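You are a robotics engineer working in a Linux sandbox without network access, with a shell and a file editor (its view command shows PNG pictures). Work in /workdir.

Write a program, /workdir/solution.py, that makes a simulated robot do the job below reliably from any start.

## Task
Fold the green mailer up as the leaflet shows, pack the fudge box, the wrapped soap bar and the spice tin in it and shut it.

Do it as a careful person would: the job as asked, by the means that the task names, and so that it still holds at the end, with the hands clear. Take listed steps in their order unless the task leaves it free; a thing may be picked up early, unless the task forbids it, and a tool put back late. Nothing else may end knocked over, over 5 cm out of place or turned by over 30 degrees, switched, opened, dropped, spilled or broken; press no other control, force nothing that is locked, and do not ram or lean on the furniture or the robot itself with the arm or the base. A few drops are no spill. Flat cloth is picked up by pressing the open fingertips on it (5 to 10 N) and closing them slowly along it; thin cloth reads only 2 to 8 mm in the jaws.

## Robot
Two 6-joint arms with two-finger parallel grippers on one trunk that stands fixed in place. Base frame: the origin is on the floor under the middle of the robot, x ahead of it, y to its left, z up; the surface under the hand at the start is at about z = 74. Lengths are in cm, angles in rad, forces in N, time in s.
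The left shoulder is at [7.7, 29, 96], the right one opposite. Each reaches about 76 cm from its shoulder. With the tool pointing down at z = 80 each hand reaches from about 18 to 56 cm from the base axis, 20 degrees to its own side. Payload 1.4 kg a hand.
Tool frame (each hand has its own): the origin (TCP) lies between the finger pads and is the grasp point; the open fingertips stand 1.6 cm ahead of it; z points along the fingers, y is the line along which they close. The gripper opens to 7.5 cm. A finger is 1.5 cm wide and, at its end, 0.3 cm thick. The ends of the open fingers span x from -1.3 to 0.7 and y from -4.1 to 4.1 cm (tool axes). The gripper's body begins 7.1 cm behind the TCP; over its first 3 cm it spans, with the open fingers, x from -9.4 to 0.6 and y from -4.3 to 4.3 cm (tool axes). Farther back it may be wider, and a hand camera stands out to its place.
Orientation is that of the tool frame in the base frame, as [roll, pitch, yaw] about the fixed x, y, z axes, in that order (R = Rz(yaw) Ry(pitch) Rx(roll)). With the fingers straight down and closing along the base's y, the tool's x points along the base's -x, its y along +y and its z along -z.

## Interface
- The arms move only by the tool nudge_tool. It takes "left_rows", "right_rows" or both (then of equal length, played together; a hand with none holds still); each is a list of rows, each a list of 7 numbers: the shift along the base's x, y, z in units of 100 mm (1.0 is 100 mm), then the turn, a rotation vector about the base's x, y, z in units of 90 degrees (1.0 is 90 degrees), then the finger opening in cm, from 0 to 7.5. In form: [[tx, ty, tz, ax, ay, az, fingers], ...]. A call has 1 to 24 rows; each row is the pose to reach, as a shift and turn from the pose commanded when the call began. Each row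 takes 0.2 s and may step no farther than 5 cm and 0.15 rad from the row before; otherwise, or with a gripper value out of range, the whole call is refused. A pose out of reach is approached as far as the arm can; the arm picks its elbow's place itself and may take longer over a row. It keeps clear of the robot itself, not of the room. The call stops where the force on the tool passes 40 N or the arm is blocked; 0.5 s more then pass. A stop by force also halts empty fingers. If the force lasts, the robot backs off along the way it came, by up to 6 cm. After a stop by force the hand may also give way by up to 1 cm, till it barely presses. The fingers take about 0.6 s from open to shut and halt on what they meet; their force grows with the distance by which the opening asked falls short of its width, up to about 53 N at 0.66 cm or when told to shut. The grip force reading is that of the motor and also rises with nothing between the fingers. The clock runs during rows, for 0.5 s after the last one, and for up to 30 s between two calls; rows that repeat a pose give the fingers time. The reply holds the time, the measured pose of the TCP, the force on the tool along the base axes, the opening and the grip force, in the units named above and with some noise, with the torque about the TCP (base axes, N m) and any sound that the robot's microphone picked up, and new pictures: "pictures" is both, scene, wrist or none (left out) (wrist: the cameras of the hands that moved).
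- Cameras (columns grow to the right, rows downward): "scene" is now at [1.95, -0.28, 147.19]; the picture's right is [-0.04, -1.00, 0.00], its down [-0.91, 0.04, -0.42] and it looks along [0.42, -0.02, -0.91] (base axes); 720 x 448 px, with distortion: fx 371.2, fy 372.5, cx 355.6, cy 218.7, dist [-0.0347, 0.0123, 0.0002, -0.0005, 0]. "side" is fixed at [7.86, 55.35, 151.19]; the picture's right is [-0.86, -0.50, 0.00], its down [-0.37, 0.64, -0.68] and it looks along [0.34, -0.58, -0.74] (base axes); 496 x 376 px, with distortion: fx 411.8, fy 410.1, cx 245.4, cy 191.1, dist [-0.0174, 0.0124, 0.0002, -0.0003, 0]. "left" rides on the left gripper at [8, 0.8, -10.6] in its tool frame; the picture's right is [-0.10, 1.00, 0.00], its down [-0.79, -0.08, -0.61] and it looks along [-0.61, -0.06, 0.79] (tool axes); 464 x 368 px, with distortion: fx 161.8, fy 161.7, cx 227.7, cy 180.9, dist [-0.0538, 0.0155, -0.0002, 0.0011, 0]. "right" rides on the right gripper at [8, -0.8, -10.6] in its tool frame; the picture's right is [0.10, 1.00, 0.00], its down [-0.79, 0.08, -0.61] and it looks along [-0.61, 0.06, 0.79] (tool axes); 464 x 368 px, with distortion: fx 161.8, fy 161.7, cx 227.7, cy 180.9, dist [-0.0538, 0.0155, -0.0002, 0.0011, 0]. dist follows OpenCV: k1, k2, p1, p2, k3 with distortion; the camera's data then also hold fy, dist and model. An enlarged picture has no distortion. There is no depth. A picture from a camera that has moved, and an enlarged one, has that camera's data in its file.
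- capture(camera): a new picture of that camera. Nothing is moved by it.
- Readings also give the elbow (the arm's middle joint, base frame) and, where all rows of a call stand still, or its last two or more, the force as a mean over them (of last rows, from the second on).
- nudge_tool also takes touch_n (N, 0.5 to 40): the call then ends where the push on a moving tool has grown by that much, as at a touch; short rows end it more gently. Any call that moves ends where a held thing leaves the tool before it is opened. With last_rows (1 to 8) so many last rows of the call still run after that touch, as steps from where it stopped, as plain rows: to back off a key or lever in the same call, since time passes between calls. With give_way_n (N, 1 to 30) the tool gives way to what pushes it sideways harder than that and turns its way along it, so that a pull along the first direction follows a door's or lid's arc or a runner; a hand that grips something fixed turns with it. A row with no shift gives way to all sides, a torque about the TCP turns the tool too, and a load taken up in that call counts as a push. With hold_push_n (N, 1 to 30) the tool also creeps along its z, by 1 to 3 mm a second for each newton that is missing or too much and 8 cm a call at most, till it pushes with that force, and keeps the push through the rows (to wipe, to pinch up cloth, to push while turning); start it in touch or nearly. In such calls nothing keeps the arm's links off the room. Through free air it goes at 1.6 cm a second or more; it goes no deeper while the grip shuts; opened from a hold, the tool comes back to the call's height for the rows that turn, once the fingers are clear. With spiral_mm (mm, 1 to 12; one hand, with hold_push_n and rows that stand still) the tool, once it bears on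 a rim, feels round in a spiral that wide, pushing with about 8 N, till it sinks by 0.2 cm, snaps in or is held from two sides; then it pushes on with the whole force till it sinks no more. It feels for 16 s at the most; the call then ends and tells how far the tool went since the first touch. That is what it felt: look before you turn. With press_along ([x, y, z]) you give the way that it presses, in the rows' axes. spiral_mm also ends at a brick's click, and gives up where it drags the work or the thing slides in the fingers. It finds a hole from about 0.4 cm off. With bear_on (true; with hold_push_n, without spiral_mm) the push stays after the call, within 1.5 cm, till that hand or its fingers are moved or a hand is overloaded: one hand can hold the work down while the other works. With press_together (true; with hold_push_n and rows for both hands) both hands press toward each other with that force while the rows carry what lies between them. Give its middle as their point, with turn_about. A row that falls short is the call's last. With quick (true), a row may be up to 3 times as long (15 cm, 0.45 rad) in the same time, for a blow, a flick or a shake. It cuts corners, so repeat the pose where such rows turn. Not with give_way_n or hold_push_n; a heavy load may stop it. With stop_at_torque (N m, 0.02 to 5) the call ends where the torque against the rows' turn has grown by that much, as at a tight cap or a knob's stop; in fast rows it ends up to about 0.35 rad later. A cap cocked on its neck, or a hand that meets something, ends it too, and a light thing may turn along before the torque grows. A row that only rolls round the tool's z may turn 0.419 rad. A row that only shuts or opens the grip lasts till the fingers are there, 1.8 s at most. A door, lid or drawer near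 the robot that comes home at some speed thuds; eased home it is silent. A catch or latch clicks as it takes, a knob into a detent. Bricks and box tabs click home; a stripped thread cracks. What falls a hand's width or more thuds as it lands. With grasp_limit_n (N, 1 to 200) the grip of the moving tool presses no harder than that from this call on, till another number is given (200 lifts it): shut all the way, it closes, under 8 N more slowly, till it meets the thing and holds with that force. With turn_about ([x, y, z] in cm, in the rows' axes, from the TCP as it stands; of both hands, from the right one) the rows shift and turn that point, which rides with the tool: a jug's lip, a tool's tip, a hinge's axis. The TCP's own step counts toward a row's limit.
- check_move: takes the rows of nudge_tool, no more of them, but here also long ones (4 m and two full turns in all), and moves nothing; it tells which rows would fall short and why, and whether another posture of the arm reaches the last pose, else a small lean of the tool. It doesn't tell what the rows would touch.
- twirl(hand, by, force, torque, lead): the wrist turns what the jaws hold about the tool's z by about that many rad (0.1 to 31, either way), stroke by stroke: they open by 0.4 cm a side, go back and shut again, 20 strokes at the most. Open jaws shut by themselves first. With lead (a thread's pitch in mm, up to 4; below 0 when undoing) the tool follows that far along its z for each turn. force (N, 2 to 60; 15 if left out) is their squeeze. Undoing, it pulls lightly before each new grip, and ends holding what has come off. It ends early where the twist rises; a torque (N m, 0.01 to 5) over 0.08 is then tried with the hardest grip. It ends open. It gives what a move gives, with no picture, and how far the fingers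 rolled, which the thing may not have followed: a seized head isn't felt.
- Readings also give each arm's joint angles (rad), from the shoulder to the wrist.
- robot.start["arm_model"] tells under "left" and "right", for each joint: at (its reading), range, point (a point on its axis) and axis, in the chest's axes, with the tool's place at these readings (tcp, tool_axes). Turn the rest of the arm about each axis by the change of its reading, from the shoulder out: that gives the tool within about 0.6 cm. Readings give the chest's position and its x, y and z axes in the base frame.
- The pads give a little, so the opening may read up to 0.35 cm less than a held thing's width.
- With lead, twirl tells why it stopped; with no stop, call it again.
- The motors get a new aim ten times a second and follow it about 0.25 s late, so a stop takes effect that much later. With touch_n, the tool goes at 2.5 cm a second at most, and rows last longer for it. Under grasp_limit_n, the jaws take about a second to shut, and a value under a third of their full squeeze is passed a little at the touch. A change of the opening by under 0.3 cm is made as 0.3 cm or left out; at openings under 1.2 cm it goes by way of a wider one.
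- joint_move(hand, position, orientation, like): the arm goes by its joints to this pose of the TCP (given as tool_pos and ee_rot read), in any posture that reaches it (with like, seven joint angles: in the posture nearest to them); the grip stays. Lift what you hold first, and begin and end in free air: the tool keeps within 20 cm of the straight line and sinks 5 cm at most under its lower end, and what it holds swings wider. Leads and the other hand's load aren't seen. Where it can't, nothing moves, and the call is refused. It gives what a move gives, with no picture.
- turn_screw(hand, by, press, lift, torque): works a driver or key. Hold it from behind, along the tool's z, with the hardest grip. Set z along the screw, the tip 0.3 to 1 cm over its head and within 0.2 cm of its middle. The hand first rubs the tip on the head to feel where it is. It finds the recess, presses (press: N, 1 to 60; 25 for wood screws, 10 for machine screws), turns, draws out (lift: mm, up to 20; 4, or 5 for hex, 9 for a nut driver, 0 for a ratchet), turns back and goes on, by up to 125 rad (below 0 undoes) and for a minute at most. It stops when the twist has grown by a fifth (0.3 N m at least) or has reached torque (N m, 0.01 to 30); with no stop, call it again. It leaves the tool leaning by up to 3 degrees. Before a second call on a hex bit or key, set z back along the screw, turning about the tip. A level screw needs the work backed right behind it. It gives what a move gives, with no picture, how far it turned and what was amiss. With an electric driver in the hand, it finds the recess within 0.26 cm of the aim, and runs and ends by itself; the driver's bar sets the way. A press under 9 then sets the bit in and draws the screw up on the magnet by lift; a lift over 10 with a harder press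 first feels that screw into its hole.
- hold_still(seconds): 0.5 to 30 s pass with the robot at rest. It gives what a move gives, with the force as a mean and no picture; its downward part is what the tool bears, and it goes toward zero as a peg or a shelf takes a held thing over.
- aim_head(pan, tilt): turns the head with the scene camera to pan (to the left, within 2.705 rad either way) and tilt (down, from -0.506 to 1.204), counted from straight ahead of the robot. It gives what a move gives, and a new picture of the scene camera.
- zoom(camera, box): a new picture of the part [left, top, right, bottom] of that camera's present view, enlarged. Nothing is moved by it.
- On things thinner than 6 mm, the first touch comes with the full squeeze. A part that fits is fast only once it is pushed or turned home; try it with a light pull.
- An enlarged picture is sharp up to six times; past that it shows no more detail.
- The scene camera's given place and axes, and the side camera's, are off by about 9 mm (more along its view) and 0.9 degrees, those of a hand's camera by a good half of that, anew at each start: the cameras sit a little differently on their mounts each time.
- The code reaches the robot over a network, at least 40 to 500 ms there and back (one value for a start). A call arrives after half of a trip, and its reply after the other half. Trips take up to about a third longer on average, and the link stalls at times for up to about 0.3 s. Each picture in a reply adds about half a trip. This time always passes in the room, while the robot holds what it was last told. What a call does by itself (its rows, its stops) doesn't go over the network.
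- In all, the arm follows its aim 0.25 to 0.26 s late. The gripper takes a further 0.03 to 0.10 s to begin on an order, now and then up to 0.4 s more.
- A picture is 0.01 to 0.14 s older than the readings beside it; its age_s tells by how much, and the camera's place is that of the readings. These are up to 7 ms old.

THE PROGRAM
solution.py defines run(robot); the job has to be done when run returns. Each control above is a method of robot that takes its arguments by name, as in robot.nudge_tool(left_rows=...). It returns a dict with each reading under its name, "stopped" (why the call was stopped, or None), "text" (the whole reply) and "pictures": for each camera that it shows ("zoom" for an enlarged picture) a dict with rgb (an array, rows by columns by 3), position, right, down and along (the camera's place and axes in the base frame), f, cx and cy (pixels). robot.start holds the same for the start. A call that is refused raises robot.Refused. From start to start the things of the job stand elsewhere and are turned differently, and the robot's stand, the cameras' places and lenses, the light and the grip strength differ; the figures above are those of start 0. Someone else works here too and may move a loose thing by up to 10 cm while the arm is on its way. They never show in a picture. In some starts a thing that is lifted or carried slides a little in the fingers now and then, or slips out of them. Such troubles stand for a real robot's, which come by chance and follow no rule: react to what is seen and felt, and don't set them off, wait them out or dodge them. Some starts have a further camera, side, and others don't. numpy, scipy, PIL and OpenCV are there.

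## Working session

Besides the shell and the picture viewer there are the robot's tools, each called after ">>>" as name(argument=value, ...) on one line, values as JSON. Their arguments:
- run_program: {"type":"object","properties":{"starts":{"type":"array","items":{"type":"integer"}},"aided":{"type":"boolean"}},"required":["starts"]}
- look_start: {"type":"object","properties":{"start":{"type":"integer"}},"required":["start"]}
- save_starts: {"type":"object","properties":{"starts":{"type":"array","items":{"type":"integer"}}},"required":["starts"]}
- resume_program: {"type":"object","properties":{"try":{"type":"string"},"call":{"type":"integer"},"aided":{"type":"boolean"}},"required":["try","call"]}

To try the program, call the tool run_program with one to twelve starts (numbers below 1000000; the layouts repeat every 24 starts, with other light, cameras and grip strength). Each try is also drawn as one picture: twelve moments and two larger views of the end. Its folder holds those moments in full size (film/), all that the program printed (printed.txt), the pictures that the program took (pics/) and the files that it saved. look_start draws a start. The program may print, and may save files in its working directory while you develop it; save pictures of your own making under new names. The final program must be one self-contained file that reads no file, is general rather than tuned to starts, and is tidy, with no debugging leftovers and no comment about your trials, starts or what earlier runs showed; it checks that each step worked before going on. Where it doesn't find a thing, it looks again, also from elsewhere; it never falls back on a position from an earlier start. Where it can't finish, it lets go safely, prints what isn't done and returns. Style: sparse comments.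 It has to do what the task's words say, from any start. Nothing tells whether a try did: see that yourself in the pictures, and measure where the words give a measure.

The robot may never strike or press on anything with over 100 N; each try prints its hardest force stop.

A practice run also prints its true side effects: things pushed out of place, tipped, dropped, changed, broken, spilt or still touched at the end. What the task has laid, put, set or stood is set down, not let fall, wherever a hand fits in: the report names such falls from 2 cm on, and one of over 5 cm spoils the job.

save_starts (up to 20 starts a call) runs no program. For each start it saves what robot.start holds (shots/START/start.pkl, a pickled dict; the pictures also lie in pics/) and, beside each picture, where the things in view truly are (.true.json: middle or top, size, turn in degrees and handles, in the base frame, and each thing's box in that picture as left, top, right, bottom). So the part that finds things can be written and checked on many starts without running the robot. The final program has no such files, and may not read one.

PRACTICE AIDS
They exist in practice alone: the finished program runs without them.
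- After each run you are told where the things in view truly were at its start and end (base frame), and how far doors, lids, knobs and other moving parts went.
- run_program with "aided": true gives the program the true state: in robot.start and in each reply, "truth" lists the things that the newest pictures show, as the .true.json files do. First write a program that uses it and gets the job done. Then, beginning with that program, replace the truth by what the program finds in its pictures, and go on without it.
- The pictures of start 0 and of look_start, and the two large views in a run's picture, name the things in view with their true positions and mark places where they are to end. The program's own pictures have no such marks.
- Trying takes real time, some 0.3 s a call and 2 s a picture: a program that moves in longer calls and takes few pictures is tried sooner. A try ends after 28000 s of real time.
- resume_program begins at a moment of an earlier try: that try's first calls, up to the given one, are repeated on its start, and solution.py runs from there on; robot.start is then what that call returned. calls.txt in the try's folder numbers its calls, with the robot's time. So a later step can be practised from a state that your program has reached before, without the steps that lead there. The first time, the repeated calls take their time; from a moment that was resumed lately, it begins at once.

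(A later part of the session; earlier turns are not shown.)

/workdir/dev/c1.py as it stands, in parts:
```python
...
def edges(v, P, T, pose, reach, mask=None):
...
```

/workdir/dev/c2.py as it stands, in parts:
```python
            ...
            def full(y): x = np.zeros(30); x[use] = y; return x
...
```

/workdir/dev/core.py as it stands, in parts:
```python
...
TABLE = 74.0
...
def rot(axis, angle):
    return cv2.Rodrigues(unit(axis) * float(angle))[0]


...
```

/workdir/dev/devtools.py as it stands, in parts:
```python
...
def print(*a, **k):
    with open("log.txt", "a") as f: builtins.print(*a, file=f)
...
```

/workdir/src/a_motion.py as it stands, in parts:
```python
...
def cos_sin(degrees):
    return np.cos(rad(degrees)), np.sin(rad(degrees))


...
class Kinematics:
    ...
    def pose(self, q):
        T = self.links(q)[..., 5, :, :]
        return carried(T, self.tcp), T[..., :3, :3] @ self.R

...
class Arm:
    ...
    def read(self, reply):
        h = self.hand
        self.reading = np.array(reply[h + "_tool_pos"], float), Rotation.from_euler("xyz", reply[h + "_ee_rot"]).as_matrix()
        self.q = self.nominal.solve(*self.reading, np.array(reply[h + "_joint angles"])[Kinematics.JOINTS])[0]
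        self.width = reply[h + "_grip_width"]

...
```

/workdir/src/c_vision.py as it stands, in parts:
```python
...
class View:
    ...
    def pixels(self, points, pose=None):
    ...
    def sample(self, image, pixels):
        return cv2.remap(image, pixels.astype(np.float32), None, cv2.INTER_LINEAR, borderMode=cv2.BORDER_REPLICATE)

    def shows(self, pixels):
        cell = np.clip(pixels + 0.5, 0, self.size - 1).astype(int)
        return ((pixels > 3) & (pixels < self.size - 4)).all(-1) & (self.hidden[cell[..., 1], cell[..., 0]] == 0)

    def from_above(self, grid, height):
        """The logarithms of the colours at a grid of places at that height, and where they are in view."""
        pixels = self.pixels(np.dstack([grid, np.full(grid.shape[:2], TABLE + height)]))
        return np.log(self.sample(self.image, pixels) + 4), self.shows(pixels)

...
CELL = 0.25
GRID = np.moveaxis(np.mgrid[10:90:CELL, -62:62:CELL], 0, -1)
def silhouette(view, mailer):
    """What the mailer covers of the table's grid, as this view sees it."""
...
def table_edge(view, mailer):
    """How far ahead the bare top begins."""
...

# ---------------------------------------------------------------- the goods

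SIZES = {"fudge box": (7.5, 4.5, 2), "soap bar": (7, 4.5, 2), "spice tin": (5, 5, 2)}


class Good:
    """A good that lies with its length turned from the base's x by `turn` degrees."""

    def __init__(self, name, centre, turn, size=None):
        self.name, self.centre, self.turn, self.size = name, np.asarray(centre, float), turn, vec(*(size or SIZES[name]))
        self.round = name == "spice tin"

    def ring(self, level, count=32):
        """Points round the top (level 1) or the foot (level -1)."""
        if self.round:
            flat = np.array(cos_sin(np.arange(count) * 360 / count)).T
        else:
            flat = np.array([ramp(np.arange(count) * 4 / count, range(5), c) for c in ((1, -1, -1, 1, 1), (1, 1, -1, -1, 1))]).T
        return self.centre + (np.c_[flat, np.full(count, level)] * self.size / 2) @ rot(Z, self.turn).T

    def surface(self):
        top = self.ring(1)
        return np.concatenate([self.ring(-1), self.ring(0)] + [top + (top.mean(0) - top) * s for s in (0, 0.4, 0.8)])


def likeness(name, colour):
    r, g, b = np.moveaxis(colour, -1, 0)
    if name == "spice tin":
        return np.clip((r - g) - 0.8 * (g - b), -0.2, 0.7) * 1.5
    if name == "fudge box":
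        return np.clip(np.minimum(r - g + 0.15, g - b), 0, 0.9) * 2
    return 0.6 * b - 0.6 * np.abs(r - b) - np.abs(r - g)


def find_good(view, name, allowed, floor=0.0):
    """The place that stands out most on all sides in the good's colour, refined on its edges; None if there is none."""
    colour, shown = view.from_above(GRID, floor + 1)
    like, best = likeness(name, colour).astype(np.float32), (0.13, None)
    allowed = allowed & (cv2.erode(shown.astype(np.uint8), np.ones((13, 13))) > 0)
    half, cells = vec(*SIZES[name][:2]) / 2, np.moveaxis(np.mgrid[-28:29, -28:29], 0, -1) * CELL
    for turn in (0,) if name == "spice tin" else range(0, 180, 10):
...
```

View /workdir/pics/m.png

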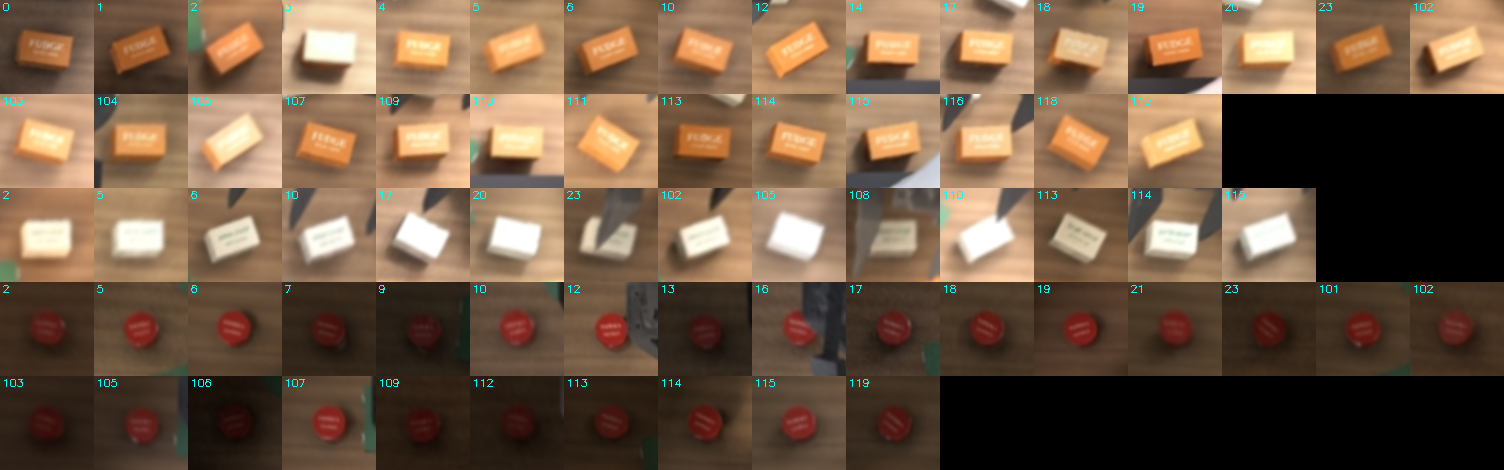

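```bash
cd /workdir && python3 - <<'E'
s=open('src/c_vision.py').read()
s=s[:s.index("# ---------------------------------------------------------------- the goods")]+'''# ---------------------------------------------------------------- the goods

class Good:
    """The tin, or one of the two blocks (the fudge box and the soap bar), its length turned from the base's x."""

    def __init__(self, kind, centre, turn, length=7.25):
        self.kind, self.centre, self.turn = kind, np.asarray(centre, float), turn
        self.size = vec(5, 5, 2) if kind == "tin" else vec(length, 4.5, 2)

    def ring(self, level, count=32):
        """Points round the top (level 1) or the foot (level -1)."""
        if self.kind == "tin":
            flat = np.array(cos_sin(np.arange(count) * 360 / count)).T
        else:
            flat = np.array([ramp(np.arange(count) * 4 / count, range(5), c) for c in ((1, -1, -1, 1, 1), (1, 1, -1, -1, 1))]).T
        return self.centre + (np.c_[flat, np.full(count, level)] * self.size / 2) @ rot(Z, self.turn).T

    def surface(self):
        top = self.ring(1)
        return np.concatenate([self.ring(-1), self.ring(0)] + [top + (top.mean(0) - top) * s for s in (0, 0.4, 0.8)])


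def find_goods(view, kind, count, allowed, floor=0.0):
    """The places that stand out most on all sides: red for the tin, bright for the blocks."""
    colour, shown = view.from_above(GRID, floor + 1.4)
    r, g, b = np.moveaxis(colour, -1, 0)
    if kind == "tin":
        like, turns = np.clip((r - g) - 0.8 * (g - b), 0, 0.6), (0,)
    else:
        like, turns = (r + g) / 2 - 0.25 * np.log(1.03 - np.exp((r + g) / 2) / 259), range(0, 180, 10)
        plain = (shown & (r > g - 0.1) & (r < g + 0.8)).astype(np.float32)
        around = cv2.GaussianBlur(like * plain, (0, 0), 14) / (cv2.GaussianBlur(plain, (0, 0), 14) + 1e-4)
        like = np.where(plain, like, np.maximum(like, around) if floor == 0 else like)
    half, cells, scores = Good(kind, TCP, 0).size[:2] / 2, np.moveaxis(np.mgrid[-26:27, -26:27], 0, -1) * CELL, []
    for turn in turns:
        local = cells @ rot(Z, turn)[:2, :2]
        beyond = np.abs(local) - half
        out = norm(local, axis=-1) - half[0] if kind == "tin" else beyond.max(-1)
        sides = [(beyond.argmax(-1) == axis) & (way * local[..., axis] > 0) for axis in (0, 1) for way in (-1, 1)]
        bands = [(side & (out < -0.3) & (out > -1.5), side & (out > 0.4) & (out < 1.5)) for side in sides]
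        steps = np.sort([cv2.filter2D(like.astype(np.float32), -1, inner / inner.sum() - outer / outer.sum()) for inner, outer in bands], 0)
        scores.append(0.7 * steps[0] + 0.3 * steps[1])
    scores, goods = np.array(scores) * (allowed & (cv2.erode(shown.astype(np.uint8), np.ones((13, 13))) > 0)), []
    while len(goods) < count and scores.max() > 0.16:
        k, i, j = np.unravel_index(scores.argmax(), scores.shape)
        goods.append(sharpened(view, kind, vec(*GRID[i, j], turns[k]), floor))
        goods[-1].contrast = scores.max()
        scores[:, norm(GRID - GRID[i, j], axis=-1) < 4.2] = 0
    return goods


def sharpened(view, kind, place, floor):
    """The good near this place whose outline lies best on the picture's edges."""
    logs = np.log(view.image + 6)
    slope = [cv2.Sobel(logs, cv2.CV_32F, *order) for order in ((1, 0), (0, 1))]

    def good_at(place):
        return Good(kind, (*place[:2], TABLE + floor + 1), place[2], place[3])

    def sharpness(place):
        total = 0
        for level, weight in ((1, 1), (-1, 0.5)):
            ring = good_at(place).ring(level, 48)
            way, middle = np.roll(ring, -1, 0) - ring, (np.roll(ring, -1, 0) + ring) / 2
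            seen = (level > 0) | ((np.cross(way, Z) * (view.pose[0] - middle)).sum(1) > 0)
            at = view.pixels(middle[seen])
            way = view.pixels((middle + 0.1 * way)[seen]) - at
            across = view.sample(slope[0], at[None])[0] * way[:, 1:] - view.sample(slope[1], at[None])[0] * way[:, :1]
            total += weight * np.sqrt(norm(across, axis=1) / norm(way, axis=1)).mean()
        return total

    place = np.r_[place, 7.25]
    for step, count in ((0.2, 3), (0.08, 1), (0.04, 1)):
        moves = np.mgrid[-count:count + 1, -count:count + 1, -1:2, 0:1].reshape(4, -1).T * vec(1, 1, 20 * (kind != "tin"), 0) * step
        place = max(place + np.unique(moves, axis=0), key=sharpness)
        place = max((np.r_[place[:3], length] for length in (7, 7.5)), key=sharpness)
    return good_at(place)


'''
open('src/c_vision.py','w').write(s)
E
cat > dev/t9.py <<'E'
import pickle, time
exec(''.join(open(f'/workdir/src/{f}.py').read() for f in ('a_motion', 'b_model', 'c_vision')))
for n, v, m, G in pickle.load(open('pics/t8.pkl', 'rb')):
    edge = table_edge(v, m); s = f"{n:3d} "
    allowed = (GRID[..., 0] > edge + 1) & (GRID[..., 0] < 62) & (np.abs(GRID[..., 1]) < 52) & (silhouette(v, m) == 0)
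    for kind, names in (("block", ["fudge box", "soap bar"]), ("tin", ["spice tin"])):
        names = [k for k in names if k in G]
        s += " | vis " + ",".join(f"{v.shows(v.pixels(G[k].centre + (Good(kind, G[k].centre, G[k].turn).ring(1) - G[k].centre))).mean():.1f}" for k in names)
        for g in find_goods(v, kind, 3, allowed):
            k = min(names, key=lambda k: norm(G[k].centre - g.centre)) if names else None
            if k and norm(G[k].centre - g.centre) < 3: s += f" {k[:2]}:{g.contrast:.2f} e{norm(G[k].centre - g.centre):.1f}" + (f",{(g.turn - G[k].turn + 90) % 180 - 90:.0f}" if kind == "block" else "")
            else: s += f" FALSE:{g.contrast:.2f}@{g.centre[0]:.0f},{g.centre[1]:.0f}"
    print(s)
E
time python3 dev/t9.py
```

```text
  0  | vis 1.0,0.8 fu:0.62 e0.3,2 so:0.53 e1.0,54 FALSE:0.27@27,50 | vis 0.6 sp:0.17 e1.4
  1  | vis 1.0,0.2 fu:0.60 e0.1,-0 FALSE:0.42@43,-42 FALSE:0.27@23,-50 | vis 0.4
  2  | vis 1.0,1.0 so:1.03 e0.1,-1 fu:0.62 e0.1,2 FALSE:0.40@54,-41 | vis 1.0 sp:0.49 e0.2
  3  | vis 1.0,0.6 fu:0.45 e0.1,0 so:0.39 e0.3,4 FALSE:0.35@26,-28 | vis 0.0
  4  | vis 1.0,0.7 so:0.76 e0.2,-1 fu:0.60 e0.3,-1 FALSE:0.26@29,52 | vis 0.3
  5  | vis 1.0,1.0 so:0.98 e0.1,-1 fu:0.53 e0.0,0 FALSE:0.20@30,2 | vis 1.0 sp:0.54 e0.1
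  6  | vis 1.0,1.0 so:0.97 e0.2,-1 fu:0.62 e0.2,1 FALSE:0.22@22,45 | vis 1.0 sp:0.54 e0.4
  7  | vis 0.7,0.1 fu:0.31 e0.4,0 | vis 1.0 sp:0.56 e0.4
  8  | vis 0.4,0.0 FALSE:0.31@30,18 FALSE:0.21@30,23 FALSE:0.19@31,-7 | vis 0.0
  9  | vis 0.4,0.0 | vis 1.0 sp:0.56 e0.2
 10  | vis 1.0,0.9 so:0.95 e0.2,0 fu:0.61 e0.4,2 FALSE:0.18@37,-37 | vis 1.0 sp:0.50 e0.2
 11  | vis 0.0,0.2 | vis 0.2
 12  | vis 0.9,0.1 fu:0.42 e0.1,0 FALSE:0.20@29,-14 | vis 1.0 sp:0.55 e0.1
 13  | vis 0.8,0.4 fu:0.56 e0.8,21 FALSE:0.26@43,-33 FALSE:0.24@34,-35 | vis 1.0 sp:0.54 e0.5
 14  | vis 1.0,0.5 fu:0.45 e0.2,-0 FALSE:0.28@45,-48 | vis 0.6 sp:0.23 e0.5
 15  | vis 0.6,0.0 fu:0.29 e0.6,-32 FALSE:0.19@29,-19 FALSE:0.16@29,-24 | vis 0.0
 16  | vis 0.5,0.0 FALSE:0.16@29,40 | vis 1.0 sp:0.46 e0.1
 17  | vis 1.0,1.0 so:1.00 e0.0,0 fu:0.58 e0.5,36 FALSE:0.27@22,42 | vis 1.0 sp:0.52 e0.3
 18  | vis 1.0,0.5 fu:0.47 e0.2,7 so:0.46 e1.7,81 FALSE:0.30@51,-29 | vis 1.0 sp:0.57 e0.1
 19  | vis 1.0,0.4 fu:0.42 e0.1,4 FALSE:0.23@46,-51 FALSE:0.19@34,18 | vis 1.0 sp:0.48 e0.1
 20  | vis 1.0,1.0 so:0.91 e0.0,-1 fu:0.66 e0.1,0 FALSE:0.23@55,-51 | vis 0.6
 21  | vis 0.4,0.2 FALSE:0.31@26,45 FALSE:0.19@26,10 | vis 1.0 sp:0.55 e0.3
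 22  | vis 0.4,0.0 | vis 0.2
 23  | vis 1.0,0.9 FALSE:0.59@21,47 fu:0.56 e0.1,-0 FALSE:0.37@20,38 | vis 1.0 sp:0.56 e0.2
100  | vis 0.8,0.2 fu:0.38 e0.2,-1 FALSE:0.22@25,-46 FALSE:0.16@27,22 | vis 0.7 sp:0.26 e0.1
101  | vis 0.4,0.0 FALSE:0.17@33,-13 | vis 1.0 sp:0.56 e0.2
102  | vis 1.0,1.0 so:1.00 e0.1,5 fu:0.50 e0.4,3 FALSE:0.28@41,-42 | vis 1.0 sp:0.53 e0.4
103  | vis 1.0,0.6 fu:0.57 e0.2,1 FALSE:0.40@25,52 so:0.39 e1.4,78 | vis 1.0 sp:0.45 e0.1
104  | vis 0.9,0.0 fu:0.55 e0.1,5 FALSE:0.20@32,26 | vis 0.4 sp:0.33 e0.2
105  | vis 1.0,1.0 so:1.00 e0.3,3 fu:0.63 e0.3,2 FALSE:0.28@59,-51 | vis 1.0 sp:0.49 e0.2
106  | vis 0.7,0.4 fu:0.35 e0.6,-6 FALSE:0.21@21,44 FALSE:0.20@22,24 | vis 1.0 sp:0.52 e0.3
107  | vis 1.0,0.8 so:0.89 e0.2,-1 fu:0.59 e0.3,-0 FALSE:0.33@26,-52 | vis 1.0 sp:0.52 e0.1
108  | vis 0.5,0.8 so:0.51 e0.2,23 fu:0.22 e1.2,24 FALSE:0.18@27,-21 | vis 0.0
109  | vis 1.0,0.5 fu:0.50 e0.2,1 FALSE:0.22@19,39 FALSE:0.17@20,23 | vis 0.9 sp:0.54 e0.5
110  | vis 1.0,1.0 so:0.72 e0.2,-12 fu:0.42 e0.3,16 FALSE:0.30@43,-45 | vis 0.6 sp:0.20 e0.5
111  | vis 1.0,0.3 fu:0.46 e0.1,-2 FALSE:0.24@30,-18 FALSE:0.18@31,-24 | vis 0.7 sp:0.23 e0.4
112  | vis 0.4,0.0 FALSE:0.23@31,35 FALSE:0.22@30,20 FALSE:0.21@31,31 | vis 0.8 sp:0.52 e0.2
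113  | vis 1.0,1.0 so:0.88 e0.1,1 fu:0.52 e0.1,0 | vis 1.0 sp:0.58 e0.2
114  | vis 1.0,0.9 so:1.05 e0.2,-1 fu:0.56 e0.2,-0 FALSE:0.24@23,8 | vis 1.0 sp:0.56 e0.1
115  | vis 1.0,1.0 so:0.90 e0.3,1 fu:0.49 e0.1,4 | vis 1.0 sp:0.54 e0.1
116  | vis 1.0,0.6 fu:0.67 e0.0,0 FALSE:0.27@23,21 FALSE:0.24@44,-41 | vis 0.6
117  | vis 0.7,0.6 fu:0.42 e0.3,1 so:0.34 e2.1,53 | vis 0.6 sp:0.20 e0.6
118  | vis 1.0,0.6 fu:0.59 e0.1,1 so:0.53 e1.3,44 FALSE:0.17@30,-38 | vis 0.4
119  | vis 1.0,0.7 so:0.79 e0.1,-1 fu:0.53 e0.1,-0 FALSE:0.31@22,42 | vis 1.0 sp:0.56 e0.2
real	0m39.921s
user	0m39.425s
sys	0m0.544s
```

```bash
cd /workdir; ls -la . src dev; wc -l src/* dev/*.py
```

```text
.:
total 120
drwxr-xr-x  9 agent agent  4096 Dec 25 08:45 .
drwxr-xr-x 22 root  root   4096 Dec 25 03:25 ..
drwxr-xr-x  2 agent agent  4096 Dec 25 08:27 __pycache__
drwxr-xr-x  2 agent agent  4096 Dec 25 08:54 dev
drwxr-xr-x  2 agent agent  4096 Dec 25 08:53 pics
drwxr-xr-x 86 agent agent  4096 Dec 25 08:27 runs
drwxr-xr-x 46 agent agent  4096 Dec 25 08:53 shots
-rw-r--r--  1 agent agent 69693 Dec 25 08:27 solution.py
drwxr-xr-x  2 agent agent  4096 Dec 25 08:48 src
drwxr-xr-x  3 agent agent  4096 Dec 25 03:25 start0

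dev:
total 224
drwxr-xr-x 2 agent agent  4096 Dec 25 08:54 .
drwxr-xr-x 9 agent agent  4096 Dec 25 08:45 ..
-rw-r--r-- 1 agent agent  5463 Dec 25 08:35 c1.py
-rw-r--r-- 1 agent agent  2568 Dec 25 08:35 c2.py
-rw-r--r-- 1 agent agent  1735 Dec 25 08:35 c3.py
-rw-r--r-- 1 agent agent  3688 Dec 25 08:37 c4.py
-rw-r--r-- 1 agent agent 13582 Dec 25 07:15 core.py
-rw-r--r-- 1 agent agent  5740 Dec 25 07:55 devtools.py
-rw-r--r-- 1 agent agent   770 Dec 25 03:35 exp01.py
-rw-r--r-- 1 agent agent  1114 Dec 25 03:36 exp02.py
-rw-r--r-- 1 agent agent  1790 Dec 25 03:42 exp03.py
-rw-r--r-- 1 agent agent  1085 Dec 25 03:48 exp04.py
-rw-r--r-- 1 agent agent   893 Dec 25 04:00 exp05.py
-rw-r--r-- 1 agent agent  1003 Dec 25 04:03 exp06.py
-rw-r--r-- 1 agent agent   223 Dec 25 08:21 exp07.py
-rw-r--r-- 1 agent agent  1298 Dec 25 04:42 exp08.py
-rw-r--r-- 1 agent agent  1692 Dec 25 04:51 exp09.py
-rw-r--r-- 1 agent agent  1950 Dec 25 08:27 exp10.py
-rw-r--r-- 1 agent agent  1259 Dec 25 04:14 fitk.py
-rw-r--r-- 1 agent agent   381 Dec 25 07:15 j.py
-rw-r--r-- 1 agent agent   732 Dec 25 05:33 l.py
-rwxr-xr-x 1 agent agent   367 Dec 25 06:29 l.sh
-rw-r--r-- 1 agent agent  6708 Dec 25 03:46 lib.py
-rwxr-xr-x 1 agent agent   139 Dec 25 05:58 mk.sh
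-rw-r--r-- 1 agent agent   664 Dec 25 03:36 mont.py
-rw-r--r-- 1 agent agent  6253 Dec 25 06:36 plan.py
-rw-r--r-- 1 agent agent   812 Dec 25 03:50 rect.py
-rwxr-xr-x 1 agent agent    90 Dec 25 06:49 s.sh
-rw-r--r-- 1 agent agent 48421 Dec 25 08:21 steps1.py
-rw-r--r-- 1 agent agent   769 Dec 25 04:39 t1.py
-rw-r--r-- 1 agent agent   563 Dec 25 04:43 t2.py
-rw-r--r-- 1 agent agent   661 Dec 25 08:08 t3.py
-rw-r--r-- 1 agent agent   756 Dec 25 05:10 t4.py
-rw-r--r-- 1 agent agent   363 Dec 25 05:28 t5.py
-rw-r--r-- 1 agent agent   812 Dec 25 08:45 t6.py
-rw-r--r-- 1 agent agent  2516 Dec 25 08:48 t7.py
-rw-r--r-- 1 agent agent  2437 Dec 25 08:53 t8.py
-rw-r--r-- 1 agent agent  1068 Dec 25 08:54 t9.py

src:
total 48
drwxr-xr-x 2 agent agent  4096 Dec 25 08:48 .
drwxr-xr-x 9 agent agent  4096 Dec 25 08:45 ..
-rw-r--r-- 1 agent agent 13119 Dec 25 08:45 a_motion.py
-rw-r--r-- 1 agent agent  7964 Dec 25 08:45 b_model.py
-rw-r--r-- 1 agent agent 13145 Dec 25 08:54 c_vision.py
   313 src/a_motion.py
   157 src/b_model.py
   237 src/c_vision.py
    81 dev/c1.py
    34 dev/c2.py
    28 dev/c3.py
    51 dev/c4.py
   327 dev/core.py
    97 dev/devtools.py
    17 dev/exp01.py
    20 dev/exp02.py
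    33 dev/exp03.py
    17 dev/exp04.py
    16 dev/exp05.py
    22 dev/exp06.py
     5 dev/exp07.py
    18 dev/exp08.py
    26 dev/exp09.py
    25 dev/exp10.py
    22 dev/fitk.py
     5 dev/j.py
    16 dev/l.py
   130 dev/lib.py
    14 dev/mont.py
    93 dev/plan.py
    16 dev/rect.py
   652 dev/steps1.py
    13 dev/t1.py
    11 dev/t2.py
     8 dev/t3.py
    15 dev/t4.py
     7 dev/t5.py
    10 dev/t6.py
    31 dev/t7.py
    33 dev/t8.py
    13 dev/t9.py
  2613 total
```

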